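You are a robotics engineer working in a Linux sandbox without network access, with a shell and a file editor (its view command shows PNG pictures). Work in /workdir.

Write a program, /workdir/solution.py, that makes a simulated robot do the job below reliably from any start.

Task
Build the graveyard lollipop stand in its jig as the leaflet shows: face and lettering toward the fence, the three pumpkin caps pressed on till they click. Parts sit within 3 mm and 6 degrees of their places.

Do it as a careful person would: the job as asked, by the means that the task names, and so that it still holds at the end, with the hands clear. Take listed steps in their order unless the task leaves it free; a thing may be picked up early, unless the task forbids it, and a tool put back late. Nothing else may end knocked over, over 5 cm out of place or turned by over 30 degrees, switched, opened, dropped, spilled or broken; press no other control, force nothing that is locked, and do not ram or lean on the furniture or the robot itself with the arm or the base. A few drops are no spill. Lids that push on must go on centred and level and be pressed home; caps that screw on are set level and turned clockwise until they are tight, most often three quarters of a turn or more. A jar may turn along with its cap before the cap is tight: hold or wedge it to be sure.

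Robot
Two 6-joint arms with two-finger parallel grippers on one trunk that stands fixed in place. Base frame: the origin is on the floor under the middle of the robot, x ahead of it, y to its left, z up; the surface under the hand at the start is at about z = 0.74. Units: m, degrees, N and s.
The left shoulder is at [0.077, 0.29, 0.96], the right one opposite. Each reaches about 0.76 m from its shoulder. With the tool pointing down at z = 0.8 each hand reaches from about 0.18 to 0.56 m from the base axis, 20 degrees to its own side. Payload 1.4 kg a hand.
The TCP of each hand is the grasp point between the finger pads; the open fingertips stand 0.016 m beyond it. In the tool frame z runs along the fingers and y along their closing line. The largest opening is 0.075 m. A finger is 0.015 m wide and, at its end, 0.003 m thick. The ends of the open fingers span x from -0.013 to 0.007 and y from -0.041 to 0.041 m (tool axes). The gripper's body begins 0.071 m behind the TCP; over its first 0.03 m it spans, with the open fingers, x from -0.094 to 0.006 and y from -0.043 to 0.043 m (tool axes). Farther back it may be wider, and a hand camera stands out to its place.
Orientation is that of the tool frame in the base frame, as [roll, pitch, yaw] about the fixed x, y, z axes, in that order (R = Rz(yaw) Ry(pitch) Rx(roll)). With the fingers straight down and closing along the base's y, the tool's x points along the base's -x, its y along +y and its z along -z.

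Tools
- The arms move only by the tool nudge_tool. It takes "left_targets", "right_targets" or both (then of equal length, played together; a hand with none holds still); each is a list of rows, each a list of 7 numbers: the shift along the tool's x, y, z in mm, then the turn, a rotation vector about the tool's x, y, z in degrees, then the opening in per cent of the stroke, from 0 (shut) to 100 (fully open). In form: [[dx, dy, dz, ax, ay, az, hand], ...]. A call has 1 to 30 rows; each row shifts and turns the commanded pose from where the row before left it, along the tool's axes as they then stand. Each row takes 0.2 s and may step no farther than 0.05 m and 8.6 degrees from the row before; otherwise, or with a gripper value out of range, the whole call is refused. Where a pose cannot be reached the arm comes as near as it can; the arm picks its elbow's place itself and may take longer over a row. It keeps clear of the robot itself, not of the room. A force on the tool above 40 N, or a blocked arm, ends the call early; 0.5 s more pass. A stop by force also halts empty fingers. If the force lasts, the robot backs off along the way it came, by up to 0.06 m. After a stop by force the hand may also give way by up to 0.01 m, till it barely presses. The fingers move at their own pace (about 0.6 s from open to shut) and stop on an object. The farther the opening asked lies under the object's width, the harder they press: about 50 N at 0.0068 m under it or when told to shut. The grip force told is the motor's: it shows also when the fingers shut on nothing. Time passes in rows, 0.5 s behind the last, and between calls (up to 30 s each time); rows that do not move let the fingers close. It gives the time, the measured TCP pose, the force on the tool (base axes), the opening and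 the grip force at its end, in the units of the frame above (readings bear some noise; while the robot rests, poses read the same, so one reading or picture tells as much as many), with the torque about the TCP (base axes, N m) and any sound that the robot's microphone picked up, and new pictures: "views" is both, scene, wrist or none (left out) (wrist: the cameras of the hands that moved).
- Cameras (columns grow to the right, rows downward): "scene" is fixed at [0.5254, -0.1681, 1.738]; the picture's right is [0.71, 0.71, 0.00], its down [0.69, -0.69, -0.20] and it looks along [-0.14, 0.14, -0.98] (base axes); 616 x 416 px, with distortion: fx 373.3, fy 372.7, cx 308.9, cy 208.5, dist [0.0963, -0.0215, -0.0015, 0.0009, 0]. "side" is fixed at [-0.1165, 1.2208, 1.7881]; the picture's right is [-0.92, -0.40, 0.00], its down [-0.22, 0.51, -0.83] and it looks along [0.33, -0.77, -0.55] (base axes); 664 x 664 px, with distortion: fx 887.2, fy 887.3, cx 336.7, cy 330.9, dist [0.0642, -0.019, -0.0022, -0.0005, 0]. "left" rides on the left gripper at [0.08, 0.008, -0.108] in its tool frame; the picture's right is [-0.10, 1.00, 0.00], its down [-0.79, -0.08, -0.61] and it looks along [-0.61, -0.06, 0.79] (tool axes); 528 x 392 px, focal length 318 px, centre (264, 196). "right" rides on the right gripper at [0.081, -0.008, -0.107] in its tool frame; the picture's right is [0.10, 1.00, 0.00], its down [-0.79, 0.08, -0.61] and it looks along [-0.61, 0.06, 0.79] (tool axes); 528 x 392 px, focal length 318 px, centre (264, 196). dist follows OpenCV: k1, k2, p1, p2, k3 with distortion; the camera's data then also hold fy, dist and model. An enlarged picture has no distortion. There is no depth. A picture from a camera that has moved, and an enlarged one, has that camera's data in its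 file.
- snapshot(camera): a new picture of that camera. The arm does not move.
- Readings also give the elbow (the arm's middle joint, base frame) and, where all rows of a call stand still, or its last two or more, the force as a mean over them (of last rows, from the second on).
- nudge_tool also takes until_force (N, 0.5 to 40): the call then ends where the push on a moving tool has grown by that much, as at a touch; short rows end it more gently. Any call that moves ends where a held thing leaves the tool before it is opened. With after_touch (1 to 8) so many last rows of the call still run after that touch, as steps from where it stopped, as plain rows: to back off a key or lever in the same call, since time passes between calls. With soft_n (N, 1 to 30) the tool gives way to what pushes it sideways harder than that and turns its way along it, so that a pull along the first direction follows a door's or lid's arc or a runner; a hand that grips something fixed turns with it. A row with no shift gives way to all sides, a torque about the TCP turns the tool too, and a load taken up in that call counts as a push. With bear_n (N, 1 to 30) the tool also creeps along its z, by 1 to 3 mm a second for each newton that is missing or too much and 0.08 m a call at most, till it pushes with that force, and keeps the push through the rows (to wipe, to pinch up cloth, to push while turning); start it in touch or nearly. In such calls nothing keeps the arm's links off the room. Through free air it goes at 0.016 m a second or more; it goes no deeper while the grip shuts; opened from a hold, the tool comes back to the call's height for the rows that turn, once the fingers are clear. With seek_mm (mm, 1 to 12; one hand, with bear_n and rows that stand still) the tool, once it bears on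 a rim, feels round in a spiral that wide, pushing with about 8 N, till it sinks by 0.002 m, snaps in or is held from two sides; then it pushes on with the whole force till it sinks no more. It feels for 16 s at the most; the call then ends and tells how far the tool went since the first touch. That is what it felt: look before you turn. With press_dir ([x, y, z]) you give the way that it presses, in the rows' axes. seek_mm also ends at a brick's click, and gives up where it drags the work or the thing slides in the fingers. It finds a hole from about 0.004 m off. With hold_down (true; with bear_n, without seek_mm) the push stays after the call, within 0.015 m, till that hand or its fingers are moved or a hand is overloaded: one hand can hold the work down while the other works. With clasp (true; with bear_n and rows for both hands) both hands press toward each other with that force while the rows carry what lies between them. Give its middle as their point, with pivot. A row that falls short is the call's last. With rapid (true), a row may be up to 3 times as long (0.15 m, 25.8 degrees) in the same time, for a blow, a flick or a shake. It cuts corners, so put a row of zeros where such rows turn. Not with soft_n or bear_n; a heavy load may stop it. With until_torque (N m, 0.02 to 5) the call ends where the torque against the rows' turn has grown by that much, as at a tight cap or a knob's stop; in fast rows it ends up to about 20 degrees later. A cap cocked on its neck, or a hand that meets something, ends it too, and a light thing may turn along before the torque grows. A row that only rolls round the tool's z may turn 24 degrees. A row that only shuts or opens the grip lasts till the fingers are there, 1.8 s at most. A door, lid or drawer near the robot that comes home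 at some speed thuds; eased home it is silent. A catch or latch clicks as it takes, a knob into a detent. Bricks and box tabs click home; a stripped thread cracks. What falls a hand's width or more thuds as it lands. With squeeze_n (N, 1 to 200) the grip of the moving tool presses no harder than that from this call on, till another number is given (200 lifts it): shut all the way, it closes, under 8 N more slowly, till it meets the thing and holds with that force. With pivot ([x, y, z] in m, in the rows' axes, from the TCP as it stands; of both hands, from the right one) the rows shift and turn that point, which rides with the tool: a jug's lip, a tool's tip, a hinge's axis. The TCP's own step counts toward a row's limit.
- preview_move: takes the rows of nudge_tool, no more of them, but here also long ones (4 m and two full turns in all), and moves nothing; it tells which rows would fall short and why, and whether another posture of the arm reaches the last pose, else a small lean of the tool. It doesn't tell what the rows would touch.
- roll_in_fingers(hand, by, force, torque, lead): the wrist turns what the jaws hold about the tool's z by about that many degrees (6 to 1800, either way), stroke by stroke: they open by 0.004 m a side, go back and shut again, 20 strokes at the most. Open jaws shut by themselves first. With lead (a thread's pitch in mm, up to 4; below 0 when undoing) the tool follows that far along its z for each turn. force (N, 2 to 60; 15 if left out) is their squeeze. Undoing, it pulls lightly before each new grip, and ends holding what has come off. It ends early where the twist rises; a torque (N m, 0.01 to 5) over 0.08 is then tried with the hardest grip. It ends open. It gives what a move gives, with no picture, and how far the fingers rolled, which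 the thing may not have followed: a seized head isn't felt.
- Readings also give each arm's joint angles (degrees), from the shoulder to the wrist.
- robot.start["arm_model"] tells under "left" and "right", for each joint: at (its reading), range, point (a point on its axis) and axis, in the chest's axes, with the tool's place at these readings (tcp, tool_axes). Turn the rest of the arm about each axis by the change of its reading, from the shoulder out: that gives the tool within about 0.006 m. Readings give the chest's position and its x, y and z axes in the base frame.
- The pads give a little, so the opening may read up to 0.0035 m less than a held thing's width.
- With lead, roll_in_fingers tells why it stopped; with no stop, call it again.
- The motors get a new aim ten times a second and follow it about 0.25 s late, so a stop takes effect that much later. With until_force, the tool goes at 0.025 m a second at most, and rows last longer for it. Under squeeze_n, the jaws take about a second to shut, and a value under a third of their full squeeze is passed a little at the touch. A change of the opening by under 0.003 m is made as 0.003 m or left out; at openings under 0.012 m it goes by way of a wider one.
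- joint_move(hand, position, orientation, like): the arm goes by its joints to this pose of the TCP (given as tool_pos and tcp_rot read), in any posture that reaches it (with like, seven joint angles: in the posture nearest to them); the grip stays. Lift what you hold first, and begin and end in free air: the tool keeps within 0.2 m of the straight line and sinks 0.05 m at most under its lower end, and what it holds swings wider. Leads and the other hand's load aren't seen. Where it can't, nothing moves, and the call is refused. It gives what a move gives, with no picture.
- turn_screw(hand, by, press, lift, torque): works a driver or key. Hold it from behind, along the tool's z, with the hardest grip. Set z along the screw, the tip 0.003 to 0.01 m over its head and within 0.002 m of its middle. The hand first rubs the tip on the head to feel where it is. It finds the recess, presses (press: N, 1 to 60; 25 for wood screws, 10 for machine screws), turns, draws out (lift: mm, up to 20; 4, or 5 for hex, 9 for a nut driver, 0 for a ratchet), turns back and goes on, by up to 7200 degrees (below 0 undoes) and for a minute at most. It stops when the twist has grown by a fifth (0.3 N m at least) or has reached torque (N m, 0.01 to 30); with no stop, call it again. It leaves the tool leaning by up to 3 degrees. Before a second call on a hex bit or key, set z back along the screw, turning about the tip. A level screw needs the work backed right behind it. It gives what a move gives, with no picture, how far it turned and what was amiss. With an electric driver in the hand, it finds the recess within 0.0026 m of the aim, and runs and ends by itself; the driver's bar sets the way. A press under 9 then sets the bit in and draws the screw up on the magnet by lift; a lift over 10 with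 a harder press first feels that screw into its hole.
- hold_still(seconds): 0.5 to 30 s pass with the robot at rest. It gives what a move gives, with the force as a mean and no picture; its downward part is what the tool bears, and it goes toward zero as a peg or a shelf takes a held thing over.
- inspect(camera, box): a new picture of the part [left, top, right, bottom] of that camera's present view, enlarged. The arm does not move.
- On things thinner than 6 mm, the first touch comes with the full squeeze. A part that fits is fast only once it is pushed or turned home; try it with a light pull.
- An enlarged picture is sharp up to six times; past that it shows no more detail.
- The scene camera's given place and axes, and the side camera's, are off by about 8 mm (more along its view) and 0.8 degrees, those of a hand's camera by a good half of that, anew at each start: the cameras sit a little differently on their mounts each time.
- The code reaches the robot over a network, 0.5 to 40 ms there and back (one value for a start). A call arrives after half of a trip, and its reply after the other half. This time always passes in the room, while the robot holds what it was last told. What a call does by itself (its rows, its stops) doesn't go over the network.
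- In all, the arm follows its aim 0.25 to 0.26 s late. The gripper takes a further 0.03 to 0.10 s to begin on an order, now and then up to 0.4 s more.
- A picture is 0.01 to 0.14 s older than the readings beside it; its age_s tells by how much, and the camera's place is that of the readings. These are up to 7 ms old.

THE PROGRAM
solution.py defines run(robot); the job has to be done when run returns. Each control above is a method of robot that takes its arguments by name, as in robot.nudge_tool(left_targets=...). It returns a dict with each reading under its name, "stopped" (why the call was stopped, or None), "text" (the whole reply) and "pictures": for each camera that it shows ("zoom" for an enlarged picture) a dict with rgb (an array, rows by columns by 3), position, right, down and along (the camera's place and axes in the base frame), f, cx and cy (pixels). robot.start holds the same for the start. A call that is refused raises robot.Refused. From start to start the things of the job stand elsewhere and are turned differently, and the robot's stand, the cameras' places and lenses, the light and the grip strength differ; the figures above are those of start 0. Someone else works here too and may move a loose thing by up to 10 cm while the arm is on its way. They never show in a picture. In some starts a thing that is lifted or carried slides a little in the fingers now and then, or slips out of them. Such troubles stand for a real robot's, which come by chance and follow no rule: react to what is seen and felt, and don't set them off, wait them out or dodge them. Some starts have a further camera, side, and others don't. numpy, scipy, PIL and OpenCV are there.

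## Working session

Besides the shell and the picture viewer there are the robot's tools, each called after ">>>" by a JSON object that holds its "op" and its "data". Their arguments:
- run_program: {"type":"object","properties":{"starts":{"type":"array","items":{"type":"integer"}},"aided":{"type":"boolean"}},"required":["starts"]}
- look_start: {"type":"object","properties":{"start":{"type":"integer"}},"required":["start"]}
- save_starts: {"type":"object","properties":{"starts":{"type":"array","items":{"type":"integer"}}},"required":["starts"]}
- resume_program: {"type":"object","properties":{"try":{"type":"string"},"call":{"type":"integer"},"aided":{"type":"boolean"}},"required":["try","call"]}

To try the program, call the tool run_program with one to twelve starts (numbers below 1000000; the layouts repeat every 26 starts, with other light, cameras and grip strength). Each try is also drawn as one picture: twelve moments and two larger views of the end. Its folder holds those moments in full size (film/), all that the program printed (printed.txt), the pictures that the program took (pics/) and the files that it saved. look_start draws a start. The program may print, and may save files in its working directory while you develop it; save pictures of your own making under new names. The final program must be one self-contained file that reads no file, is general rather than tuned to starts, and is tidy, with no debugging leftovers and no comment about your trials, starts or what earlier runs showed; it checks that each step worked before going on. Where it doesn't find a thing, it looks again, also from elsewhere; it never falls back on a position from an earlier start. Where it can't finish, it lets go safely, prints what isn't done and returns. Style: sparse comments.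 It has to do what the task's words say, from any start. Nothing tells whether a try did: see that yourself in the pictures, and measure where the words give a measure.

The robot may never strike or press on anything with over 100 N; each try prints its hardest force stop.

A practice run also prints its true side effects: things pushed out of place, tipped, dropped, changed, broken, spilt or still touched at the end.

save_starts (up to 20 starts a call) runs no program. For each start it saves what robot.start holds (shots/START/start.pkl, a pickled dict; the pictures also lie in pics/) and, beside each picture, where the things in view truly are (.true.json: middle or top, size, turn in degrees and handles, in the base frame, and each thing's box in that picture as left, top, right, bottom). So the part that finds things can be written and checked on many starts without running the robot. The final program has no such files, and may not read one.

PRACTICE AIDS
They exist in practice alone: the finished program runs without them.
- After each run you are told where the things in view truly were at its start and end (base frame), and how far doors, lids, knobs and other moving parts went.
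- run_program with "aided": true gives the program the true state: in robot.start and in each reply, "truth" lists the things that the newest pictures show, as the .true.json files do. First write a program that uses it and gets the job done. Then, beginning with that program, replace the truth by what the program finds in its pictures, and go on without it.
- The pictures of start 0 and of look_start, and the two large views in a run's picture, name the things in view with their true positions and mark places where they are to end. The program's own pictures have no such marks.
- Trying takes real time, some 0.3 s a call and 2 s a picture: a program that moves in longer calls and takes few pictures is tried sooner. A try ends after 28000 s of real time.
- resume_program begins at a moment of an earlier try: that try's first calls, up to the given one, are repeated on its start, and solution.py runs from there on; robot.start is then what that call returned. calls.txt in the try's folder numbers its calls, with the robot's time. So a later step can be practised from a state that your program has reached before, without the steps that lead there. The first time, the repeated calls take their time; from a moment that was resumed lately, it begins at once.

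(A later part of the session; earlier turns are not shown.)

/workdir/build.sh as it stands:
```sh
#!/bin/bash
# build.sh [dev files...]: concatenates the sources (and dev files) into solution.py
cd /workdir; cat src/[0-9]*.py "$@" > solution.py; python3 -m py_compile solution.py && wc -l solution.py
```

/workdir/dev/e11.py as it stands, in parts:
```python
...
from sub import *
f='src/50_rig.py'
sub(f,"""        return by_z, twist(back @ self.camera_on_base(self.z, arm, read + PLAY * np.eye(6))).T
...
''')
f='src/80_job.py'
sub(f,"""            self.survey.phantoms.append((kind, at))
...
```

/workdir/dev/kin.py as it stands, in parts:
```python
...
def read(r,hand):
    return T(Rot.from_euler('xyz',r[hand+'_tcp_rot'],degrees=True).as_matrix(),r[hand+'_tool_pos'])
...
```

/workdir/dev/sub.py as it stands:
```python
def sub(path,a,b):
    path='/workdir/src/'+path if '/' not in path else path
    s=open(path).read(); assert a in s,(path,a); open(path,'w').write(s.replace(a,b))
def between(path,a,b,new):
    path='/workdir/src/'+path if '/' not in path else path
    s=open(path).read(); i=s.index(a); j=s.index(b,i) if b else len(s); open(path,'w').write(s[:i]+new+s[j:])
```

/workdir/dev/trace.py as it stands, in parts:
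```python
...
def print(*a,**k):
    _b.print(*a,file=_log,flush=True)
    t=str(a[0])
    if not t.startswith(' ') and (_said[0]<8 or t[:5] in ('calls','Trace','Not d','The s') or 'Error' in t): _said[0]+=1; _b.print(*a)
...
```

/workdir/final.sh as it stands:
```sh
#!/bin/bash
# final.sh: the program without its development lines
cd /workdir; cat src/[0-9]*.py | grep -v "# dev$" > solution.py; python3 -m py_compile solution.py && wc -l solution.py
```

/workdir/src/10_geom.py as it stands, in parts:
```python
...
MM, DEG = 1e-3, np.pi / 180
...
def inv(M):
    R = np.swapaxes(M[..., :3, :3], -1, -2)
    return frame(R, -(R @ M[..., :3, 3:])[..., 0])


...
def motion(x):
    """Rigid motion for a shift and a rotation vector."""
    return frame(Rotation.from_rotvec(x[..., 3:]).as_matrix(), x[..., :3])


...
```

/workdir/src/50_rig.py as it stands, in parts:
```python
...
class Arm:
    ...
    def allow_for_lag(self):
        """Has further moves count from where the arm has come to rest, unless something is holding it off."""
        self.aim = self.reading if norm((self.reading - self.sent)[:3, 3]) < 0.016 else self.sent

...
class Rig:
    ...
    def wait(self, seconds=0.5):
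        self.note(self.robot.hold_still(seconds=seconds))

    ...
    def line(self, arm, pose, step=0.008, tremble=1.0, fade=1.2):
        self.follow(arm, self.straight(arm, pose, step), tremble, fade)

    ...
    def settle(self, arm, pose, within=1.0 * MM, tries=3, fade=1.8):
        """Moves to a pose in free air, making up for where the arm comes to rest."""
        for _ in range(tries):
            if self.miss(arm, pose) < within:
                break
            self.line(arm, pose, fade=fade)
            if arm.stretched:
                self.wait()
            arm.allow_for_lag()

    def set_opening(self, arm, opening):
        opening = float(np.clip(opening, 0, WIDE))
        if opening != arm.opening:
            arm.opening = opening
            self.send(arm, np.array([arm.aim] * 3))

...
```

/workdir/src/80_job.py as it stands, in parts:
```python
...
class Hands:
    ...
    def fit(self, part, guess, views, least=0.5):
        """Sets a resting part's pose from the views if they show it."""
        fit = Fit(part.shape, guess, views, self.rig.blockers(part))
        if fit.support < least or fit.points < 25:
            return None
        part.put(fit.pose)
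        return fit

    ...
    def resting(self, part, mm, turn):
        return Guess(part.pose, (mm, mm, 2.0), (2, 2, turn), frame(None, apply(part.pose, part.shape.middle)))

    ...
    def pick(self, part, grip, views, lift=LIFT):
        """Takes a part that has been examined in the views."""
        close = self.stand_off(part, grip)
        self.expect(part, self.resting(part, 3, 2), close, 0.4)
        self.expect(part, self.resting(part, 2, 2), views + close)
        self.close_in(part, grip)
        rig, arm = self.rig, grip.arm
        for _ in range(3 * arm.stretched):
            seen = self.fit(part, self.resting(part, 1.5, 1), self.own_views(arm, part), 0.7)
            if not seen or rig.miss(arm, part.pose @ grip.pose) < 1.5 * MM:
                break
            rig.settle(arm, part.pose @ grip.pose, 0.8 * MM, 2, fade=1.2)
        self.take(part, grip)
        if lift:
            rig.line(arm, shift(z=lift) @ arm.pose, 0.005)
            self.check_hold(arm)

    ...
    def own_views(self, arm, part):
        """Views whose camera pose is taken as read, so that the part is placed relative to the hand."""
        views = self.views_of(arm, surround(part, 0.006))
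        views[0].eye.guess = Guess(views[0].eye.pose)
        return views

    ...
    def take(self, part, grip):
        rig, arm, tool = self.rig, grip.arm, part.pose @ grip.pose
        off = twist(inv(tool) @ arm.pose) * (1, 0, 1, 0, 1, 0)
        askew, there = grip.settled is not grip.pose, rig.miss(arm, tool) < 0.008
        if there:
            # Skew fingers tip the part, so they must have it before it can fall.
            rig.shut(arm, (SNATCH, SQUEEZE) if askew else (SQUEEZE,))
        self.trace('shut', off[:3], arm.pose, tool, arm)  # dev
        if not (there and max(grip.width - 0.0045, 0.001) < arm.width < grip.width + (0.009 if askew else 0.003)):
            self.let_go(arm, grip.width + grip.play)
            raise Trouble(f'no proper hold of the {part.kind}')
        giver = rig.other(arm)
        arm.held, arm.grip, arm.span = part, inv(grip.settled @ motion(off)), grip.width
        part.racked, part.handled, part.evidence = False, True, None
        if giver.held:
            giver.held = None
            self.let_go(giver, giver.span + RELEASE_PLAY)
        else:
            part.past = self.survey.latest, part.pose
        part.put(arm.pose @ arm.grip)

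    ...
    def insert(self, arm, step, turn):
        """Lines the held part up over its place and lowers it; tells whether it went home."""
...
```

```bash
cd /workdir && python3 - <<'E'
import sys; sys.path.insert(0,'dev')
from sub import sub
f='src/50_rig.py'
sub(f,'''        """Moves to a pose in free air, making up for where the arm comes to rest."""
        for _ in range(tries):
            if self.miss(arm, pose) < within:
                break
            self.line(arm, pose, fade=fade)
            if arm.stretched:
                self.wait()
            arm.allow_for_lag()
''','''        """Moves to a pose in free air, making up for where the arm comes to rest."""
        for _ in range(tries):
            miss = self.miss(arm, pose)
            if miss < within * (1.6 if arm.stretched else 1):
                break
            self.line(arm, pose, fade=fade)
            if arm.stretched:
                self.wait()
            before = arm.aim
            arm.allow_for_lag()
            if arm.stretched and miss < 0.008:
                # Where a stretched arm comes to rest is largely chance.
                arm.aim = between(before, arm.aim, 2)[0]
''')
f='src/80_job.py'
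sub(f,'''        for _ in range(3 * arm.stretched):
            seen = self.fit(part, self.resting(part, 1.5, 1), self.own_views(arm, part), 0.7)
            if not seen or rig.miss(arm, part.pose @ grip.pose) < 1.5 * MM:
                break
            rig.settle(arm, part.pose @ grip.pose, 0.8 * MM, 2, fade=1.2)
''','''        for within in np.linspace(1.5, 3, 4 * arm.stretched) * MM:
            seen = self.fit(part, self.resting(part, 1.5, 1), self.own_views(arm, part), 0.7)
            if not seen or rig.miss(arm, part.pose @ grip.pose) < within:
                break
            rig.settle(arm, part.pose @ grip.pose, 0.6 * within, 3, fade=1.2)
''')
sub(f,'''        if not (there and max(grip.width - 0.0045, 0.001) < arm.width < grip.width + (0.009 if askew else 0.003)):
''','''        least, most = (0, grip.width + 0.009) if askew else (grip.width - 0.0045, grip.width + 0.003)
        if not (there and max(least, 0.001) < arm.width < most):
''')
sub(f,'''        arm.held, arm.grip, arm.span = part, inv(grip.settled @ motion(off)), grip.width
''','''        arm.held, arm.grip = part, inv(grip.settled @ motion(off))
        arm.span = min(grip.width, arm.width + 0.0015) if askew else grip.width
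''')
E
./build.sh dev/trace.py dev/early.py dev/harness.py; python3 -c "
import numpy as np; print(np.linspace(1.5,3,4*(np.float64(3)<55)), np.linspace(1.5,3,4*(np.float64(60)<55)))"; df -h /workdir | tail -1
```

```text
3104 solution.py
[1.5 2.  2.5 3. ] []
/dev/vda        252G  7.5G   74G  10% /
```

>>> {"op": "run_program", "data": {"starts": [1044,1070,1048,1074,1053,1079]}}

```text
start 1044: the program ran to its end; ended at 611 s after 379 calls; force stops 0; side effects: none; picture: runs/057_start1044/film.png
truly, at the start (base frame, m): pegged tree half middle [0.616, -0.364, 0.816], turned -93.0 degrees; forked tree half middle [0.684, -0.367, 0.817], turned -93.0 degrees; round gravestone middle [0.475, -0.397, 0.782], turned -93.0 degrees; cross gravestone middle [0.545, -0.4, 0.788], turned -93.0 degrees; pointed gravestone middle [0.478, -0.317, 0.786], turned -93.0 degrees; plywood ghost middle [0.548, -0.321, 0.796], turned -93.0 degrees; fence post middle [0.42, -0.113, 0.768], turned 100.0 degrees; fence post middle [0.369, -0.055, 0.768], turned -16.0 degrees; fence post middle [0.736, 0.014, 0.768], turned -140.0 degrees; fence rail middle [0.48, -0.094, 0.756], turned -88.0 degrees; yellow ball lollipop middle [0.332, 0.049, 0.748], turned 67.0 degrees; purple ball lollipop middle [0.761, 0.187, 0.748], turned 40.0 degrees; red ball lollipop middle [0.429, 0.037, 0.748], turned -146.0 degrees; pumpkin cap middle [0.479, 0.224, 0.771], turned -90.0 degrees; pumpkin cap middle [0.544, 0.224, 0.771], turned -90.0 degrees; pumpkin cap middle [0.609, 0.224, 0.771], turned -90.0 degrees
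truly, at the end (base frame, m): pegged tree half middle [0.616, -0.364, 0.816], turned -93.0 degrees; forked tree half middle [0.684, -0.367, 0.817], turned -93.0 degrees; round gravestone middle [0.475, -0.397, 0.782], turned -93.0 degrees; cross gravestone middle [0.545, -0.4, 0.788], turned -93.0 degrees; pointed gravestone middle [0.478, -0.317, 0.786], turned -93.0 degrees; plywood ghost middle [0.548, -0.321, 0.796], turned -93.0 degrees; fence post middle [0.42, -0.113, 0.768], turned 100.0 degrees; fence post middle [0.369, -0.055, 0.768], turned -16.0 degrees; fence post middle [0.314, -0.171, 0.768], turned -134.0 degrees; fence rail middle [0.48, -0.094, 0.756], turned -88.0 degrees; yellow ball lollipop middle [0.332, 0.049, 0.748], turned 67.0 degrees; purple ball lollipop middle [0.324, 0.192, 0.748], turned 0.0 degrees; red ball lollipop middle [0.429, 0.037, 0.748], turned -146.0 degrees; pumpkin cap middle [0.479, 0.224, 0.771], turned -90.0 degrees; pumpkin cap middle [0.544, 0.224, 0.771], turned -90.0 degrees; pumpkin cap middle [0.609, 0.224, 0.771], turned -90.0 degrees
stop
Not done: pegged, forked, yellow, purple, red, ghost, round, pointed, cross, post, post, post, rail, cap, cap, cap
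calls 379 real 624 in calls 396

start 1070: the program ran to its end; ended at 597 s after 368 calls; force stops 0; side effects: none; picture: runs/057_start1070/film.png
truly, at the start (base frame, m): pegged tree half middle [0.616, -0.364, 0.816], turned -93.0 degrees; forked tree half middle [0.684, -0.367, 0.817], turned -93.0 degrees; round gravestone middle [0.475, -0.397, 0.782], turned -93.0 degrees; cross gravestone middle [0.545, -0.4, 0.788], turned -93.0 degrees; pointed gravestone middle [0.478, -0.317, 0.786], turned -93.0 degrees; plywood ghost middle [0.548, -0.321, 0.796], turned -93.0 degrees; fence post middle [0.42, -0.113, 0.768], turned 100.0 degrees; fence post middle [0.369, -0.055, 0.768], turned -16.0 degrees; fence post middle [0.736, 0.014, 0.768], turned -140.0 degrees; fence rail middle [0.48, -0.094, 0.756], turned -88.0 degrees; yellow ball lollipop middle [0.332, 0.049, 0.748], turned 67.0 degrees; purple ball lollipop middle [0.761, 0.187, 0.748], turned 40.0 degrees; red ball lollipop middle [0.429, 0.037, 0.748], turned -146.0 degrees; pumpkin cap middle [0.479, 0.224, 0.771], turned -90.0 degrees; pumpkin cap middle [0.544, 0.224, 0.771], turned -90.0 degrees; pumpkin cap middle [0.609, 0.224, 0.771], turned -90.0 degrees
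truly, at the end (base frame, m): pegged tree half middle [0.616, -0.364, 0.816], turned -93.0 degrees; forked tree half middle [0.684, -0.367, 0.817], turned -93.0 degrees; round gravestone middle [0.475, -0.397, 0.782], turned -93.0 degrees; cross gravestone middle [0.545, -0.4, 0.788], turned -93.0 degrees; pointed gravestone middle [0.478, -0.317, 0.786], turned -93.0 degrees; plywood ghost middle [0.548, -0.321, 0.796], turned -93.0 degrees; fence post middle [0.42, -0.113, 0.768], turned 100.0 degrees; fence post middle [0.369, -0.055, 0.768], turned -16.0 degrees; fence post middle [0.314, -0.166, 0.768], turned -135.0 degrees; fence rail middle [0.48, -0.094, 0.756], turned -88.0 degrees; yellow ball lollipop middle [0.332, 0.049, 0.748], turned 67.0 degrees; purple ball lollipop middle [0.328, 0.194, 0.748], turned 117.0 degrees; red ball lollipop middle [0.429, 0.037, 0.748], turned -146.0 degrees; pumpkin cap middle [0.479, 0.224, 0.771], turned -90.0 degrees; pumpkin cap middle [0.544, 0.224, 0.771], turned -90.0 degrees; pumpkin cap middle [0.609, 0.224, 0.771], turned -90.0 degrees
stop
Not done: pegged, forked, yellow, purple, red, ghost, round, pointed, cross, post, post, post, rail, cap, cap, cap
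calls 368 real 622 in calls 393

start 1048: the program ran to its end; ended at 735 s after 431 calls; force stops 0; side effects: none; picture: runs/057_start1048/film.png
truly, at the start (base frame, m): pegged tree half middle [0.551, -0.314, 0.816], turned -100.0 degrees; forked tree half middle [0.618, -0.326, 0.817], turned -100.0 degrees; round gravestone middle [0.406, -0.329, 0.782], turned -100.0 degrees; cross gravestone middle [0.475, -0.341, 0.788], turned -100.0 degrees; pointed gravestone middle [0.42, -0.25, 0.786], turned -100.0 degrees; plywood ghost middle [0.489, -0.263, 0.796], turned -100.0 degrees; fence post middle [0.323, -0.031, 0.768], turned 158.0 degrees; fence post middle [0.372, 0.045, 0.768], turned -68.0 degrees; fence post middle [0.46, 0.081, 0.768], turned 7.0 degrees; fence rail middle [0.443, -0.064, 0.756], turned -73.0 degrees; yellow ball lollipop middle [0.321, 0.185, 0.748], turned 66.0 degrees; purple ball lollipop middle [0.717, -0.001, 0.748], turned 161.0 degrees; red ball lollipop middle [0.716, 0.126, 0.748], turned -172.0 degrees; pumpkin cap middle [0.479, 0.274, 0.771], turned -90.0 degrees; pumpkin cap middle [0.544, 0.274, 0.771], turned -90.0 degrees; pumpkin cap middle [0.609, 0.274, 0.771], turned -90.0 degrees
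truly, at the end (base frame, m): pegged tree half middle [0.551, -0.314, 0.816], turned -100.0 degrees; forked tree half middle [0.618, -0.326, 0.817], turned -100.0 degrees; round gravestone middle [0.406, -0.329, 0.782], turned -100.0 degrees; cross gravestone middle [0.475, -0.341, 0.788], turned -100.0 degrees; pointed gravestone middle [0.42, -0.25, 0.786], turned -100.0 degrees; plywood ghost middle [0.489, -0.263, 0.796], turned -100.0 degrees; fence post middle [0.323, -0.031, 0.768], turned 158.0 degrees; fence post middle [0.372, 0.045, 0.768], turned -68.0 degrees; fence post middle [0.46, 0.081, 0.768], turned 7.0 degrees; fence rail middle [0.443, -0.064, 0.756], turned -73.0 degrees; yellow ball lollipop middle [0.321, 0.185, 0.748], turned 66.0 degrees; purple ball lollipop middle [0.314, -0.148, 0.748], turned 108.0 degrees; red ball lollipop middle [0.339, 0.287, 0.748], turned 167.0 degrees; pumpkin cap middle [0.479, 0.274, 0.771], turned -90.0 degrees; pumpkin cap middle [0.544, 0.274, 0.771], turned -90.0 degrees; pumpkin cap middle [0.609, 0.274, 0.771], turned -90.0 degrees
out of reach
stop
Not done: pegged, forked, yellow, purple, red, ghost, round, pointed, cross, post, post, post, rail, cap, cap, cap
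calls 431 real 732 in calls 469

start 1074: the program ran to its end; ended at 640 s after 354 calls; force stops 0; side effects: none; picture: runs/057_start1074/film.png
truly, at the start (base frame, m): pegged tree half middle [0.551, -0.314, 0.816], turned -100.0 degrees; forked tree half middle [0.618, -0.326, 0.817], turned -100.0 degrees; round gravestone middle [0.406, -0.329, 0.782], turned -100.0 degrees; cross gravestone middle [0.475, -0.341, 0.788], turned -100.0 degrees; pointed gravestone middle [0.42, -0.25, 0.786], turned -100.0 degrees; plywood ghost middle [0.489, -0.263, 0.796], turned -100.0 degrees; fence post middle [0.323, -0.031, 0.768], turned 158.0 degrees; fence post middle [0.372, 0.045, 0.768], turned -68.0 degrees; fence post middle [0.46, 0.081, 0.768], turned 7.0 degrees; fence rail middle [0.443, -0.064, 0.756], turned -73.0 degrees; yellow ball lollipop middle [0.321, 0.185, 0.748], turned 66.0 degrees; purple ball lollipop middle [0.717, -0.001, 0.748], turned 161.0 degrees; red ball lollipop middle [0.716, 0.126, 0.748], turned -172.0 degrees; pumpkin cap middle [0.479, 0.274, 0.771], turned -90.0 degrees; pumpkin cap middle [0.544, 0.274, 0.771], turned -90.0 degrees; pumpkin cap middle [0.609, 0.274, 0.771], turned -90.0 degrees
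truly, at the end (base frame, m): pegged tree half middle [0.551, -0.314, 0.816], turned -100.0 degrees; forked tree half middle [0.618, -0.326, 0.817], turned -100.0 degrees; round gravestone middle [0.406, -0.329, 0.782], turned -100.0 degrees; cross gravestone middle [0.475, -0.341, 0.788], turned -100.0 degrees; pointed gravestone middle [0.42, -0.25, 0.786], turned -100.0 degrees; plywood ghost middle [0.489, -0.263, 0.796], turned -100.0 degrees; fence post middle [0.323, -0.031, 0.768], turned 158.0 degrees; fence post middle [0.372, 0.045, 0.768], turned -68.0 degrees; fence post middle [0.46, 0.081, 0.768], turned 7.0 degrees; fence rail middle [0.443, -0.064, 0.756], turned -73.0 degrees; yellow ball lollipop middle [0.321, 0.185, 0.748], turned 66.0 degrees; purple ball lollipop middle [0.314, -0.147, 0.748], turned 132.0 degrees; red ball lollipop middle [0.342, 0.287, 0.748], turned 168.0 degrees; pumpkin cap middle [0.479, 0.274, 0.771], turned -90.0 degrees; pumpkin cap middle [0.544, 0.274, 0.771], turned -90.0 degrees; pumpkin cap middle [0.609, 0.274, 0.771], turned -90.0 degrees
stop
Not done: pegged, forked, yellow, purple, red, ghost, round, pointed, cross, post, post, post, rail, cap, cap, cap
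calls 354 real 664 in calls 418

start 1053: the program ran to its end; ended at 630 s after 348 calls; force stops 0; side effects: none; picture: runs/057_start1053/film.png
truly, at the start (base frame, m): pegged tree half middle [0.546, -0.364, 0.816], turned -97.0 degrees; forked tree half middle [0.614, -0.372, 0.817], turned -97.0 degrees; round gravestone middle [0.402, -0.386, 0.782], turned -97.0 degrees; cross gravestone middle [0.472, -0.395, 0.788], turned -97.0 degrees; pointed gravestone middle [0.412, -0.307, 0.786], turned -97.0 degrees; plywood ghost middle [0.481, -0.315, 0.796], turned -97.0 degrees; fence post middle [0.431, 0.029, 0.768], turned -167.0 degrees; fence post middle [0.44, 0.157, 0.768], turned 84.0 degrees; fence post middle [0.728, 0.194, 0.768], turned -150.0 degrees; fence rail middle [0.473, -0.085, 0.756], turned -90.0 degrees; yellow ball lollipop middle [0.301, 0.052, 0.748], turned 134.0 degrees; purple ball lollipop middle [0.718, -0.052, 0.752], turned 50.0 degrees; red ball lollipop middle [0.382, -0.087, 0.748], turned -110.0 degrees; pumpkin cap middle [0.524, 0.214, 0.771], turned -90.0 degrees; pumpkin cap middle [0.589, 0.214, 0.771], turned -90.0 degrees; pumpkin cap middle [0.654, 0.214, 0.771], turned -90.0 degrees
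truly, at the end (base frame, m): pegged tree half middle [0.546, -0.364, 0.816], turned -97.0 degrees; forked tree half middle [0.614, -0.372, 0.817], turned -97.0 degrees; round gravestone middle [0.402, -0.386, 0.782], turned -97.0 degrees; cross gravestone middle [0.472, -0.395, 0.788], turned -97.0 degrees; pointed gravestone middle [0.412, -0.307, 0.786], turned -97.0 degrees; plywood ghost middle [0.481, -0.315, 0.796], turned -97.0 degrees; fence post middle [0.431, 0.029, 0.768], turned -167.0 degrees; fence post middle [0.44, 0.157, 0.768], turned 84.0 degrees; fence post middle [0.728, 0.194, 0.768], turned -150.0 degrees; fence rail middle [0.473, -0.085, 0.756], turned -90.0 degrees; yellow ball lollipop middle [0.301, 0.052, 0.748], turned 134.0 degrees; purple ball lollipop middle [0.316, 0.23, 0.749], turned -18.0 degrees; red ball lollipop middle [0.382, -0.087, 0.748], turned -110.0 degrees; pumpkin cap middle [0.524, 0.214, 0.771], turned -90.0 degrees; pumpkin cap middle [0.589, 0.214, 0.771], turned -90.0 degrees; pumpkin cap middle [0.654, 0.214, 0.771], turned -90.0 degrees
stop
Not done: pegged, forked, yellow, purple, red, ghost, round, pointed, cross, post, post, post, rail, cap, cap, cap
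calls 348 real 677 in calls 402

start 1079: the program ran to its end; ended at 642 s after 363 calls; force stops 0; side effects: none; picture: runs/057_start1079/film.png
truly, at the start (base frame, m): pegged tree half middle [0.546, -0.364, 0.816], turned -97.0 degrees; forked tree half middle [0.614, -0.372, 0.817], turned -97.0 degrees; round gravestone middle [0.402, -0.386, 0.782], turned -97.0 degrees; cross gravestone middle [0.472, -0.395, 0.788], turned -97.0 degrees; pointed gravestone middle [0.412, -0.307, 0.786], turned -97.0 degrees; plywood ghost middle [0.482, -0.315, 0.796], turned -97.0 degrees; fence post middle [0.431, 0.029, 0.768], turned -167.0 degrees; fence post middle [0.44, 0.157, 0.768], turned 84.0 degrees; fence post middle [0.728, 0.194, 0.768], turned -150.0 degrees; fence rail middle [0.473, -0.085, 0.756], turned -90.0 degrees; yellow ball lollipop middle [0.301, 0.052, 0.748], turned 134.0 degrees; purple ball lollipop middle [0.718, -0.051, 0.752], turned 50.0 degrees; red ball lollipop middle [0.382, -0.087, 0.748], turned -110.0 degrees; pumpkin cap middle [0.524, 0.214, 0.771], turned -90.0 degrees; pumpkin cap middle [0.589, 0.214, 0.771], turned -90.0 degrees; pumpkin cap middle [0.654, 0.214, 0.771], turned -90.0 degrees
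truly, at the end (base frame, m): pegged tree half middle [0.546, -0.364, 0.816], turned -97.0 degrees; forked tree half middle [0.614, -0.372, 0.817], turned -97.0 degrees; round gravestone middle [0.402, -0.386, 0.782], turned -97.0 degrees; cross gravestone middle [0.472, -0.395, 0.788], turned -97.0 degrees; pointed gravestone middle [0.412, -0.307, 0.786], turned -97.0 degrees; plywood ghost middle [0.482, -0.315, 0.796], turned -97.0 degrees; fence post middle [0.431, 0.029, 0.768], turned -167.0 degrees; fence post middle [0.44, 0.157, 0.768], turned 84.0 degrees; fence post middle [0.728, 0.194, 0.768], turned -150.0 degrees; fence rail middle [0.473, -0.085, 0.756], turned -90.0 degrees; yellow ball lollipop middle [0.301, 0.052, 0.748], turned 134.0 degrees; purple ball lollipop middle [0.317, -0.189, 0.748], turned -15.0 degrees; red ball lollipop middle [0.382, -0.087, 0.748], turned -110.0 degrees; pumpkin cap middle [0.524, 0.214, 0.771], turned -90.0 degrees; pumpkin cap middle [0.589, 0.214, 0.771], turned -90.0 degrees; pumpkin cap middle [0.654, 0.214, 0.771], turned -90.0 degrees
stop
Not done: pegged, forked, yellow, purple, red, ghost, round, pointed, cross, post, post, post, rail, cap, cap, cap
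calls 363 real 640 in calls 400
```

```bash
cd /workdir; for r in 1044 1070 1048 1074 1053 1079; do echo == $r; sed -n '/checkpoint w/,$p' runs/057_start$r/trace.txt | grep -v " fit \|find purple None\|survey lost: \[\]\|rough\|present\|set_down\| down \|Not done\|let_go\|^stop\|checkp" | cut -c1-130 | head -70; done
```

```text
== 1044
  [139] examine post [136.  99.  -3.] tilt 0
      stretched 2.7
  [153] pick left post w15 play 27 tilt 65 at [-2.  3. 21.]
    shut [-0.2  0.  -0.8] [-0.9  0.5 -0.7 -0.2 -0.   0. ] F [0.4 0.3 0.4] w 13.3 
  [252] examine purple [187. 244. -15.] tilt 83
      stretched 4.7
  [267] pick left purple w4 play 13 tilt 58 at [-4. -3. 50.]
    shut [-3.4  0.   0.2] [-2.1  1.3  0.2 -0.1 -0.5 -0.1] F [-1.  -0.1  1.5] w 3.1 
calls 379 real 624 in calls 396
== 1070
  [137] examine post [136. 100.  -3.] tilt 0
      stretched 2.8
  [151] pick left post w15 play 28 tilt 65 at [-2.  3. 21.]
    shut [-0.6  0.  -1.2] [-2.9  2.9 -2.  -0.3 -0.4  0.1] F [-0.2  0.4  0.4] w 13.3 
  [255] examine purple [186. 245. -14.] tilt 83
      stretched 5.9
  [270] pick left purple w4 play 8 tilt 63 at [-3. -2. 52.]
    shut [-1.3  0.  -1.6] [-0.5 -0.3 -1.3  0.2  0.3  0. ] F [ 1.1  0.3 -0.2] w 2.5 
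    fallen purple 0.59
calls 368 real 622 in calls 393
== 1048
  [137] examine red [108. 199. -15.] tilt 83
      stretched 0.6
  [151] pick left red w26 play 29 tilt 45 at [-1.  3. 88.]
    shut [-0.4 -0.   0.1] [-2.5  0.8 -1.2 -0.1  0.2  0.3] F [-1.2 -0.6  1.5] w 26.6 
  [225] examine purple [126.  70. -15.] tilt 83
      stretched 7.7
      sweep left 0.11 -1.6 2.4 -20 58
  [240] sweep left purple 0.11
    beside 0 [ 0.5 -1.2 -0.   0.4 -0.   0.1] F [-0.7 -0.1  0.2] w 0.0 
    swept 0 [-2.5 -0.2  0.3 -0.2 -0.4  0.1] F [-0.7 -0.5 -0.7] w 0.0 
  [273] examine purple [127. 181. -15.] tilt 83
      stretched 2.5
  [288] pick left purple w26 play 16 tilt 60 at [-3.  2. 91.]
out of reach
  [333] recover 
  [344] examine purple [134. 172. -12.] tilt 83
      stretched 2.6
  [359] pick left purple w26 play 16 tilt 60 at [-4.  2. 91.]
    shut [-1.2 -0.  -0.6] [-1.  -0.1 -0.8 -0.2 -0.2  0.1] F [-0.4  0.4 -0.1] w 26.3 
calls 431 real 732 in calls 469
== 1074
  [137] examine red [108. 199. -15.] tilt 83
      stretched 0.7
  [151] pick left red w26 play 27 tilt 44 at [-1.  3. 89.]
    shut [-0.3 -0.   0.2] [-0.2 -0.   0.1 -0.  -0.   0.2] F [-0.3 -0.9  0.8] w 26.7 
  [220] examine purple [127.  71. -15.] tilt 83
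      stretched 10.1
      sweep left 0.11 -1.5 1.8 -20 58
  [235] sweep left purple 0.11
    beside 0 [-0.1  0.4 -0.1 -0.1  0.   0.2] F [-1.8  1.1  1.1] w 0.0 
    swept 0 [-4.1  3.3  0.9 -0.5 -0.6  0.2] F [ 0.8  0.3 -0.1] w 0.0 
    find purple (np.float64(0.99), array([131., 169., -15.]), 83)
  [270] examine purple [131. 169. -15.] tilt 83
      stretched 2.0
  [285] pick left purple w26 play 17 tilt 58 at [-4.  1. 90.]
    shut [-0.9  0.  -0.9] [-1.   0.7 -0.4 -0.2 -0.2 -0.1] F [ 2.4 -0.3  0.2] w 26.7 
calls 354 real 664 in calls 418
== 1053
  [137] examine purple [145.   7. -15.] tilt 83
      stretched 5.2
      sweep right 0.11 -0.1 1.5 -24 58
  [151] sweep right purple -0.11
    beside 0 [ 1.   3.8  2.1 -0.2 -0.1 -0.2] F [ 0.2  0.1 -1.4] w 0.0 
    swept 0 [-1.   0.7  0.1 -0.  -0.   0.1] F [ 0.5  0.5 -0.3] w 0.0 
    find purple (np.float64(0.98), array([144., -19., -15.]), 83)
  [184] examine purple [144. -19. -15.] tilt 83
      stretched 4.3
      sweep right 0.11 -2.1 5.7 -16 56
  [199] sweep right purple -0.11
    beside 0 [ 0.2  0.6 -0.5 -0.   0.3 -0.1] F [-1.1  0.   0.5] w 0.0 
    swept 0 [-3.7 -1.9 -0.3  0.5 -0.7 -0.2] F [-1.  -0.2  0.4] w 0.0 
    find purple (np.float64(0.99), array([ 145., -118.,  -15.]), 83)
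  [235] examine purple [ 145. -118.  -15.] tilt 83
      stretched 2.5
  [250] pick right purple w26 play 16 tilt 57 at [-3. -1. 93.]
    shut [-0.9 -0.  -0.7] [ 0.3 -0.9 -0.6  0.1 -0.2 -0.2] F [-1.5 -0.7  0.7] w 26.7 
calls 348 real 677 in calls 402
== 1079
  [144] examine purple [146.   9. -15.] tilt 83
      stretched 4.8
      sweep right 0.11 -0.2 1.7 -24 58
  [158] sweep right purple -0.11
    beside 0 [ 0.3  0.9  0.4 -0.1 -0.1  0. ] F [ 0.5  0.3 -0.3] w 0.0 
    swept 0 [-2.5  0.3  0.6 -0.1 -0.2 -0. ] F [-1.4  0.2  0.3] w 0.0 
    find purple (np.float64(0.94), array([159., -87., -15.]), 83)
  [189] examine purple [159. -87. -15.] tilt 83
      stretched 4.7
      sweep right 0.11 -2.3 5.3 -12 56
  [204] sweep right purple -0.11
    beside 0 [0.3 0.4 0.1 0.  0.1 0.1] F [-0.6 -0.1 -0.6] w 0.0 
    swept 0 [-0.7  0.3 -0.1 -0.3  0.2 -0.2] F [-0.7  0.9  0.3] w 0.0 
    find purple (np.float64(0.98), array([164., -90., -15.]), 83)
  [240] examine purple [164. -90. -15.] tilt 83
      stretched 2.8
  [255] pick right purple w26 play 18 tilt 62 at [-5. -1. 91.]
    shut [-2.2 -0.  -0.1] [-0.8 -2.7  0.9  0.3 -0.1 -0.4] F [0.7 0.6 1.3] w 25.8 
    fallen purple 0.56
calls 363 real 640 in calls 400
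```

```bash
cd /workdir && ./final.sh && awk 'length>120{print FILENAME": "FNR": "length}' solution.py; python3 -m pyflakes solution.py 2>&1 | head; grep -n "print(\|open(\|# " solution.py | cut -c1-170; python3 - <<'E'
import ast,re,collections
src=open('/workdir/solution.py').read(); t=ast.parse(src)
words=collections.Counter(re.findall(r'\w+',src))
names={n.name for n in ast.walk(t) if isinstance(n,(ast.FunctionDef,ast.ClassDef))}|{n.id for n in ast.walk(t) if isinstance(n,ast.Name) and isinstance(n.ctx,ast.Store)}|{n.attr for n in ast.walk(t) if isinstance(n,ast.Attribute) and isinstance(n.ctx,ast.Store)}
print([n for n in names if words[n]<2])
for f in ast.walk(t):
    if isinstance(f,ast.FunctionDef):
        st={n.id for n in ast.walk(f) if isinstance(n,ast.Name) and isinstance(n.ctx,ast.Store)}|{a.arg for a in f.args.args}; ld={n.id for n in ast.walk(f) if isinstance(n,ast.Name) and isinstance(n.ctx,ast.Load)}
        u=st-ld-{'_','self'}
        if u: print(f.name,u)
E
diff <(cat dev/final_052.py) solution.py | grep -c '^[<>]'; head -40 solution.py
```

```text
2968 solution.py
python3.13: No module named pyflakes
34:# ---------------------------------------------------------------- geometry
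152:# -------------------------------------------------------------- kinematics
257:# ------------------------------------------------------------------ shapes
358:# Places on the base: x away from the fence, y to the left, mm from its middle.
407:# The finger on the tool's +y side, shut.
417:# ------------------------------------------------------------------ vision
419:# Per material: log(r/g), log(b/g), their tolerances, and the range of log brightness.
729:# --------------------------------------------------------------- clearance
843:# ------------------------------------------------------------------- robot
845:# Unknowns of an arm: joint zeros, sag under load, shift and turn of its camera and of its mount, shift of its tool.
1029:    # Calibration
1078:    # Pictures
1108:    # Motion
1180:                # Where a stretched arm comes to rest is largely chance.
1316:# ------------------------------------------------------------- calibration
1385:# ------------------------------------------------------------------- bench
1432:# ------------------------------------------------------------ fallen parts
1519:# ------------------------------------------------------------------ survey
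1523:# Per kind: its most telling material, how high that sits on it (mm), and the ways in which it comes to rest.
1768:# ------------------------------------------------------------------- grips
1773:# From roomy to tight: how much wider than the part the fingers come, and the least gap to other things.
1793:# Per kind: pinches (middle, frame whose x is the closing line, width, cost) and the turns that leave it the same.
1819:# Round parts may also be pinched askew: stretch of the axis, width, cost, and whether the part then swings into line.
1909:        # Yaw, tilt and roll; then, in mm, the spot on the axis, where it lies between the pads, and the play.
1919:            # The fingers shove the part along the bench, and so toward the edge of their pads, before they hold it.
2154:# ---------------------------------------------------------------- handling
2193:    # Seeing
2313:    # Taking and letting go
2361:            # Skew fingers tip the part, so they must have it before it can fall.
2449:    # Inserting
2593:# --------------------------------------------------------------------- job
2679:                print(trouble)
2683:    # Bringing parts within easy reach
2738:    # Building
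2758:            # A lollipop may rest against a face of its square hole; toward a corner it leans too far.
2966:        print(trouble)
2968:    print('Not done: ' + ', '.join(left) if left else 'The stand is built.')
['__len__', 'run']
134
"""Builds the graveyard lollipop stand.

The base in its jig serves to calibrate the arms and cameras. Each part is
found by fitting its shape to picture edges, picked with a planned grip (passed
between the hands where it has to be turned over), lined up over its place with
both hand cameras, and pushed home.
"""
import contextlib
import functools
import itertools
import re

import cv2
import numpy as np
from scipy.sparse.csgraph import dijkstra
from scipy.spatial import ConvexHull, cKDTree
from scipy.spatial.transform import Rotation

MM, DEG = 1e-3, np.pi / 180
UP = np.array([0.0, 0.0, 1.0])
TABLE_Z = 0.740
BASE_Z = 0.768
RNG = np.random.default_rng(0)
norm = np.linalg.norm


class Trouble(Exception):
    """A step did not work out."""


MISHAPS = Trouble, ValueError, IndexError, cv2.error


# ---------------------------------------------------------------- geometry

def frame(R=None, p=(0, 0, 0)):
    R = np.eye(3) if R is None else np.asarray(R)
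    p = np.asarray(p, float)
    M = np.zeros(np.broadcast_shapes(R.shape[:-2], p.shape[:-1]) + (4, 4))
    M[..., :3, :3], M[..., :3, 3], M[..., 3, 3] = R, p, 1
```

```bash
cd /workdir && cp solution.py dev/final_058.py && cp -r src dev/src_058 && cat dev/measure.py
```

```text
"""Offsets (mm) of the true end middles from their places; the base's pose is fitted to the snug parts."""
import numpy as np
NOM={'pegged':(20,-90,824),'forked':(20,-90,839),'round':(-2,98,790),'cross':(-2,40,796),'pointed':(-2,-18,794),'ghost':(50,-18,804),
 'post+':(-52,105,781),'post0':(-52,0,781),'post-':(-52,-105,781),'rail':(-52,0,794),'yellow':(50,112,799.3),'purple':(50,74,799.3),'red':(50,36,799.3),
 'cap+':(-52,105,811),'cap0':(-52,0,811),'cap-':(-52,-105,811)}
def measure(name,text):
    X=np.array(text.split(),float).reshape(16,3)
    for a in (6,13): X[a:a+3]=X[a:a+3][np.argsort(-X[a:a+3,1])]
    N=np.array(list(NOM.values()),float); snug=np.r_[0:10,13:16]
    A=np.vstack([np.c_[np.ones(16),np.zeros(16),-N[:,1]],np.c_[np.zeros(16),np.ones(16),N[:,0]]]); b=(X-N)[:,:2].T.ravel(); k=np.r_[snug,snug+16]
    p=np.linalg.lstsq(A[k],b[k],rcond=None)[0]; r=np.c_[(b-A@p).reshape(2,16).T,(X-N)[:,2]]; d=np.linalg.norm(r,axis=1)
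    print(name,'worst other %.1f'%d[snug].max(),'lollipops',d[10:13].round(1))
```

>>> {"op": "run_program", "data": {"starts": [1308,1313,1304,1311,1317,1320]}}

```text
start 1308: the program ran to its end; ended at 4044 s after 2656 calls; force stops 0; side effects: none; picture: runs/058_start1308/film.png
truly, at the start (base frame, m): pegged tree half middle [0.551, -0.314, 0.816], turned -100.0 degrees; forked tree half middle [0.618, -0.326, 0.817], turned -100.0 degrees; round gravestone middle [0.406, -0.329, 0.782], turned -100.0 degrees; cross gravestone middle [0.475, -0.341, 0.788], turned -100.0 degrees; pointed gravestone middle [0.42, -0.25, 0.786], turned -100.0 degrees; plywood ghost middle [0.489, -0.263, 0.796], turned -100.0 degrees; fence post middle [0.323, -0.031, 0.768], turned 158.0 degrees; fence post middle [0.372, 0.045, 0.768], turned -68.0 degrees; fence post middle [0.46, 0.081, 0.768], turned 7.0 degrees; fence rail middle [0.443, -0.064, 0.756], turned -73.0 degrees; yellow ball lollipop middle [0.321, 0.185, 0.748], turned 66.0 degrees; purple ball lollipop middle [0.717, -0.001, 0.748], turned 161.0 degrees; red ball lollipop middle [0.716, 0.126, 0.748], turned -172.0 degrees; pumpkin cap middle [0.479, 0.274, 0.771], turned -90.0 degrees; pumpkin cap middle [0.544, 0.274, 0.771], turned -90.0 degrees; pumpkin cap middle [0.609, 0.274, 0.771], turned -90.0 degrees
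truly, at the end (base frame, m): pegged tree half middle [0.621, -0.125, 0.824], turned -90.0 degrees; forked tree half middle [0.621, -0.125, 0.839], turned 0.0 degrees; round gravestone middle [0.599, 0.063, 0.79], turned -90.0 degrees; cross gravestone middle [0.599, 0.006, 0.796], turned -90.0 degrees; pointed gravestone middle [0.599, -0.053, 0.794], turned -90.0 degrees; plywood ghost middle [0.651, -0.053, 0.804], turned -90.0 degrees; fence post middle [0.549, -0.139, 0.781], turned 60.0 degrees; fence post middle [0.549, 0.071, 0.781], turned -124.0 degrees; fence post middle [0.549, -0.034, 0.781], turned -13.0 degrees; fence rail middle [0.549, -0.035, 0.794], turned -90.0 degrees; yellow ball lollipop middle [0.651, 0.075, 0.799], turned 77.0 degrees; purple ball lollipop middle [0.652, 0.042, 0.799], turned 165.0 degrees; red ball lollipop middle [0.654, 0.001, 0.799], turned 75.0 degrees; pumpkin cap middle [0.549, -0.139, 0.811], turned -26.0 degrees; pumpkin cap middle [0.549, -0.034, 0.811], turned -172.0 degrees; pumpkin cap middle [0.549, 0.071, 0.811], turned 111.0 degrees
the right arm was stopped: stopped in row 6 (right hand): the held thing left the tool; the commanded pose is now the measured one
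The stand is built.

start 1313: the program ran to its end; ended at 4152 s after 2816 calls; force stops 1, the hardest at 40 N; side effects: none; picture: runs/058_start1313/film.png
truly, at the start (base frame, m): pegged tree half middle [0.546, -0.364, 0.816], turned -97.0 degrees; forked tree half middle [0.614, -0.372, 0.817], turned -97.0 degrees; round gravestone middle [0.402, -0.386, 0.782], turned -97.0 degrees; cross gravestone middle [0.472, -0.395, 0.788], turned -97.0 degrees; pointed gravestone middle [0.412, -0.307, 0.786], turned -97.0 degrees; plywood ghost middle [0.481, -0.315, 0.796], turned -97.0 degrees; fence post middle [0.431, 0.029, 0.768], turned -167.0 degrees; fence post middle [0.44, 0.157, 0.768], turned 84.0 degrees; fence post middle [0.728, 0.194, 0.768], turned -150.0 degrees; fence rail middle [0.473, -0.085, 0.756], turned -90.0 degrees; yellow ball lollipop middle [0.301, 0.052, 0.748], turned 134.0 degrees; purple ball lollipop middle [0.718, -0.052, 0.752], turned 50.0 degrees; red ball lollipop middle [0.382, -0.087, 0.748], turned -110.0 degrees; pumpkin cap middle [0.524, 0.214, 0.771], turned -90.0 degrees; pumpkin cap middle [0.589, 0.214, 0.771], turned -90.0 degrees; pumpkin cap middle [0.654, 0.214, 0.771], turned -90.0 degrees
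truly, at the end (base frame, m): pegged tree half middle [0.621, -0.175, 0.824], turned -89.0 degrees; forked tree half middle [0.622, -0.175, 0.839], turned 1.0 degrees; round gravestone middle [0.6, 0.013, 0.79], turned -91.0 degrees; cross gravestone middle [0.6, -0.045, 0.796], turned -90.0 degrees; pointed gravestone middle [0.6, -0.103, 0.794], turned -90.0 degrees; plywood ghost middle [0.652, -0.103, 0.804], turned -90.0 degrees; fence post middle [0.549, -0.19, 0.781], turned -146.0 degrees; fence post middle [0.55, -0.084, 0.781], turned 79.0 degrees; fence post middle [0.55, 0.021, 0.781], turned 169.0 degrees; fence rail middle [0.55, -0.084, 0.794], turned -90.0 degrees; yellow ball lollipop middle [0.652, 0.027, 0.799], turned 75.0 degrees; purple ball lollipop middle [0.651, -0.014, 0.799], turned -13.0 degrees; red ball lollipop middle [0.651, -0.049, 0.8], turned 77.0 degrees; pumpkin cap middle [0.549, -0.19, 0.811], turned -141.0 degrees; pumpkin cap middle [0.55, -0.084, 0.811], turned 170.0 degrees; pumpkin cap middle [0.55, 0.021, 0.811], turned -167.0 degrees
the right arm was stopped: stopped in row 16 (right hand): the force on the tool passed its limit at 40 N (the readings are from after the stop); the commanded pose is now the measured one
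The stand is built.

start 1304: the program ran to its end; ended at 4905 s after 3383 calls; force stops 0; side effects: none; picture: runs/058_start1304/film.png
truly, at the start (base frame, m): pegged tree half middle [0.616, -0.364, 0.816], turned -93.0 degrees; forked tree half middle [0.684, -0.367, 0.817], turned -93.0 degrees; round gravestone middle [0.475, -0.397, 0.782], turned -93.0 degrees; cross gravestone middle [0.545, -0.4, 0.788], turned -93.0 degrees; pointed gravestone middle [0.478, -0.317, 0.786], turned -93.0 degrees; plywood ghost middle [0.548, -0.321, 0.796], turned -93.0 degrees; fence post middle [0.42, -0.113, 0.768], turned 100.0 degrees; fence post middle [0.369, -0.055, 0.768], turned -16.0 degrees; fence post middle [0.736, 0.014, 0.768], turned -140.0 degrees; fence rail middle [0.48, -0.094, 0.756], turned -88.0 degrees; yellow ball lollipop middle [0.332, 0.049, 0.748], turned 67.0 degrees; purple ball lollipop middle [0.761, 0.187, 0.748], turned 40.0 degrees; red ball lollipop middle [0.429, 0.037, 0.748], turned -146.0 degrees; pumpkin cap middle [0.479, 0.224, 0.771], turned -90.0 degrees; pumpkin cap middle [0.544, 0.224, 0.771], turned -90.0 degrees; pumpkin cap middle [0.609, 0.224, 0.771], turned -90.0 degrees
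truly, at the end (base frame, m): pegged tree half middle [0.622, -0.175, 0.824], turned -89.0 degrees; forked tree half middle [0.622, -0.175, 0.839], turned 180.0 degrees; round gravestone middle [0.599, 0.013, 0.79], turned -90.0 degrees; cross gravestone middle [0.6, -0.044, 0.796], turned -90.0 degrees; pointed gravestone middle [0.6, -0.102, 0.794], turned -90.0 degrees; plywood ghost middle [0.652, -0.103, 0.804], turned -90.0 degrees; fence post middle [0.55, -0.19, 0.781], turned 31.0 degrees; fence post middle [0.549, -0.084, 0.781], turned -78.0 degrees; fence post middle [0.549, 0.02, 0.781], turned -101.0 degrees; fence rail middle [0.549, -0.085, 0.794], turned -90.0 degrees; yellow ball lollipop middle [0.652, 0.025, 0.799], turned 81.0 degrees; purple ball lollipop middle [0.652, -0.008, 0.799], turned 12.0 degrees; red ball lollipop middle [0.649, -0.048, 0.799], turned 44.0 degrees; pumpkin cap middle [0.55, -0.19, 0.811], turned 68.0 degrees; pumpkin cap middle [0.549, 0.02, 0.811], turned 113.0 degrees; pumpkin cap middle [0.549, -0.084, 0.811], turned -151.0 degrees
The stand is built.

start 1311: the program ran to its end; ended at 4274 s after 2901 calls; force stops 0; side effects: none; picture: runs/058_start1311/film.png
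truly, at the start (base frame, m): pegged tree half middle [0.525, -0.378, 0.816], turned -104.0 degrees; forked tree half middle [0.591, -0.394, 0.817], turned -104.0 degrees; round gravestone middle [0.379, -0.381, 0.782], turned -104.0 degrees; cross gravestone middle [0.447, -0.399, 0.788], turned -104.0 degrees; pointed gravestone middle [0.399, -0.304, 0.786], turned -104.0 degrees; plywood ghost middle [0.467, -0.321, 0.796], turned -104.0 degrees; fence post middle [0.631, 0.079, 0.768], turned 56.0 degrees; fence post middle [0.315, 0.023, 0.768], turned -134.0 degrees; fence post middle [0.608, 0.146, 0.768], turned -122.0 degrees; fence rail middle [0.362, -0.086, 0.756], turned -95.0 degrees; yellow ball lollipop middle [0.206, 0.158, 0.748], turned -61.0 degrees; purple ball lollipop middle [0.344, 0.078, 0.748], turned 85.0 degrees; red ball lollipop middle [0.599, 0.047, 0.763], turned 51.0 degrees; pumpkin cap middle [0.379, 0.224, 0.771], turned -90.0 degrees; pumpkin cap middle [0.444, 0.224, 0.771], turned -90.0 degrees; pumpkin cap middle [0.509, 0.224, 0.771], turned -90.0 degrees
truly, at the end (base frame, m): pegged tree half middle [0.521, -0.175, 0.824], turned -90.0 degrees; forked tree half middle [0.521, -0.174, 0.839], turned 0.0 degrees; round gravestone middle [0.499, 0.013, 0.79], turned -90.0 degrees; cross gravestone middle [0.499, -0.045, 0.796], turned -90.0 degrees; pointed gravestone middle [0.499, -0.103, 0.794], turned -91.0 degrees; plywood ghost middle [0.551, -0.103, 0.804], turned -90.0 degrees; fence post middle [0.449, -0.084, 0.781], turned 71.0 degrees; fence post middle [0.448, -0.189, 0.781], turned 123.0 degrees; fence post middle [0.449, 0.021, 0.781], turned -147.0 degrees; fence rail middle [0.449, -0.084, 0.794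], turned -90.0 degrees; yellow ball lollipop middle [0.551, 0.028, 0.799], turned -45.0 degrees; purple ball lollipop middle [0.551, -0.011, 0.799], turned -122.0 degrees; red ball lollipop middle [0.551, -0.05, 0.8], turned -77.0 degrees; pumpkin cap middle [0.448, -0.189, 0.811], turned -126.0 degrees; pumpkin cap middle [0.449, 0.021, 0.811], turned 7.0 degrees; pumpkin cap middle [0.449, -0.084, 0.811], turned -169.0 degrees
The stand is built.

start 1317: the program ran to its end; ended at 4489 s after 3037 calls; force stops 0; side effects: none; picture: runs/058_start1317/film.png
truly, at the start (base frame, m): pegged tree half middle [0.533, -0.344, 0.816], turned -77.0 degrees; forked tree half middle [0.599, -0.328, 0.817], turned -77.0 degrees; round gravestone middle [0.406, -0.414, 0.782], turned -77.0 degrees; cross gravestone middle [0.474, -0.398, 0.788], turned -77.0 degrees; pointed gravestone middle [0.388, -0.337, 0.786], turned -77.0 degrees; plywood ghost middle [0.456, -0.321, 0.796], turned -77.0 degrees; fence post middle [0.493, 0.072, 0.768], turned 39.0 degrees; fence post middle [0.79, 0.15, 0.768], turned 127.0 degrees; fence post middle [0.42, 0.243, 0.768], turned 129.0 degrees; fence rail middle [0.483, -0.078, 0.756], turned -86.0 degrees; yellow ball lollipop middle [0.353, 0.138, 0.748], turned 105.0 degrees; purple ball lollipop middle [0.38, -0.111, 0.748], turned -170.0 degrees; red ball lollipop middle [0.385, 0.039, 0.748], turned 160.0 degrees; pumpkin cap middle [0.501, 0.236, 0.771], turned -90.0 degrees; pumpkin cap middle [0.566, 0.237, 0.771], turned -90.0 degrees; pumpkin cap middle [0.631, 0.237, 0.771], turned -90.0 degrees
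truly, at the end (base frame, m): pegged tree half middle [0.622, -0.174, 0.824], turned -90.0 degrees; forked tree half middle [0.622, -0.174, 0.839], turned 0.0 degrees; round gravestone middle [0.6, 0.014, 0.79], turned -90.0 degrees; cross gravestone middle [0.6, -0.044, 0.796], turned -90.0 degrees; pointed gravestone middle [0.6, -0.102, 0.794], turned -90.0 degrees; plywood ghost middle [0.652, -0.103, 0.804], turned -90.0 degrees; fence post middle [0.55, 0.021, 0.781], turned 12.0 degrees; fence post middle [0.549, -0.189, 0.781], turned -40.0 degrees; fence post middle [0.549, -0.084, 0.781], turned 35.0 degrees; fence rail middle [0.549, -0.084, 0.794], turned -90.0 degrees; yellow ball lollipop middle [0.649, 0.027, 0.799], turned 75.0 degrees; purple ball lollipop middle [0.651, -0.013, 0.799], turned 76.0 degrees; red ball lollipop middle [0.652, -0.049, 0.8], turned -71.0 degrees; pumpkin cap middle [0.549, -0.189, 0.811], turned 69.0 degrees; pumpkin cap middle [0.55, 0.021, 0.811], turned 113.0 degrees; pumpkin cap middle [0.549, -0.084, 0.811], turned -82.0 degrees
The stand is built.

start 1320: the program ran to its end; ended at 4385 s after 2846 calls; force stops 0; side effects: none; picture: runs/058_start1320/film.png
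truly, at the start (base frame, m): pegged tree half middle [0.516, -0.324, 0.816], turned -80.0 degrees; forked tree half middle [0.583, -0.312, 0.817], turned -80.0 degrees; round gravestone middle [0.385, -0.388, 0.782], turned -80.0 degrees; cross gravestone middle [0.454, -0.376, 0.788], turned -80.0 degrees; pointed gravestone middle [0.371, -0.309, 0.786], turned -80.0 degrees; plywood ghost middle [0.44, -0.297, 0.796], turned -80.0 degrees; fence post middle [0.616, 0.062, 0.768], turned 5.0 degrees; fence post middle [0.234, 0.184, 0.768], turned 42.0 degrees; fence post middle [0.655, 0.129, 0.768], turned 162.0 degrees; fence rail middle [0.353, -0.069, 0.756], turned -96.0 degrees; yellow ball lollipop middle [0.344, 0.099, 0.748], turned 75.0 degrees; purple ball lollipop middle [0.254, -0.092, 0.748], turned 129.0 degrees; red ball lollipop middle [0.723, 0.165, 0.748], turned -23.0 degrees; pumpkin cap middle [0.403, 0.292, 0.771], turned -97.0 degrees; pumpkin cap middle [0.468, 0.284, 0.771], turned -97.0 degrees; pumpkin cap middle [0.532, 0.277, 0.771], turned -97.0 degrees
truly, at the end (base frame, m): pegged tree half middle [0.521, -0.125, 0.824], turned 91.0 degrees; forked tree half middle [0.521, -0.125, 0.839], turned 1.0 degrees; round gravestone middle [0.498, 0.063, 0.79], turned -90.0 degrees; cross gravestone middle [0.499, 0.005, 0.796], turned -90.0 degrees; pointed gravestone middle [0.499, -0.053, 0.794], turned -90.0 degrees; plywood ghost middle [0.551, -0.052, 0.804], turned -90.0 degrees; fence post middle [0.449, -0.035, 0.781], turned 32.0 degrees; fence post middle [0.449, -0.14, 0.781], turned -79.0 degrees; fence post middle [0.448, 0.07, 0.781], turned -33.0 degrees; fence rail middle [0.449, -0.034, 0.794], turned -90.0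 degrees; yellow ball lollipop middle [0.549, 0.075, 0.799], turned 74.0 degrees; purple ball lollipop middle [0.55, 0.037, 0.799], turned -16.0 degrees; red ball lollipop middle [0.552, 0.001, 0.8], turned -149.0 degrees; pumpkin cap middle [0.449, -0.035, 0.811], turned -8.0 degrees; pumpkin cap middle [0.449, -0.14, 0.811], turned -97.0 degrees; pumpkin cap middle [0.448, 0.07, 0.811], turned 82.0 degrees
the post is not where it was
The stand is built.
```

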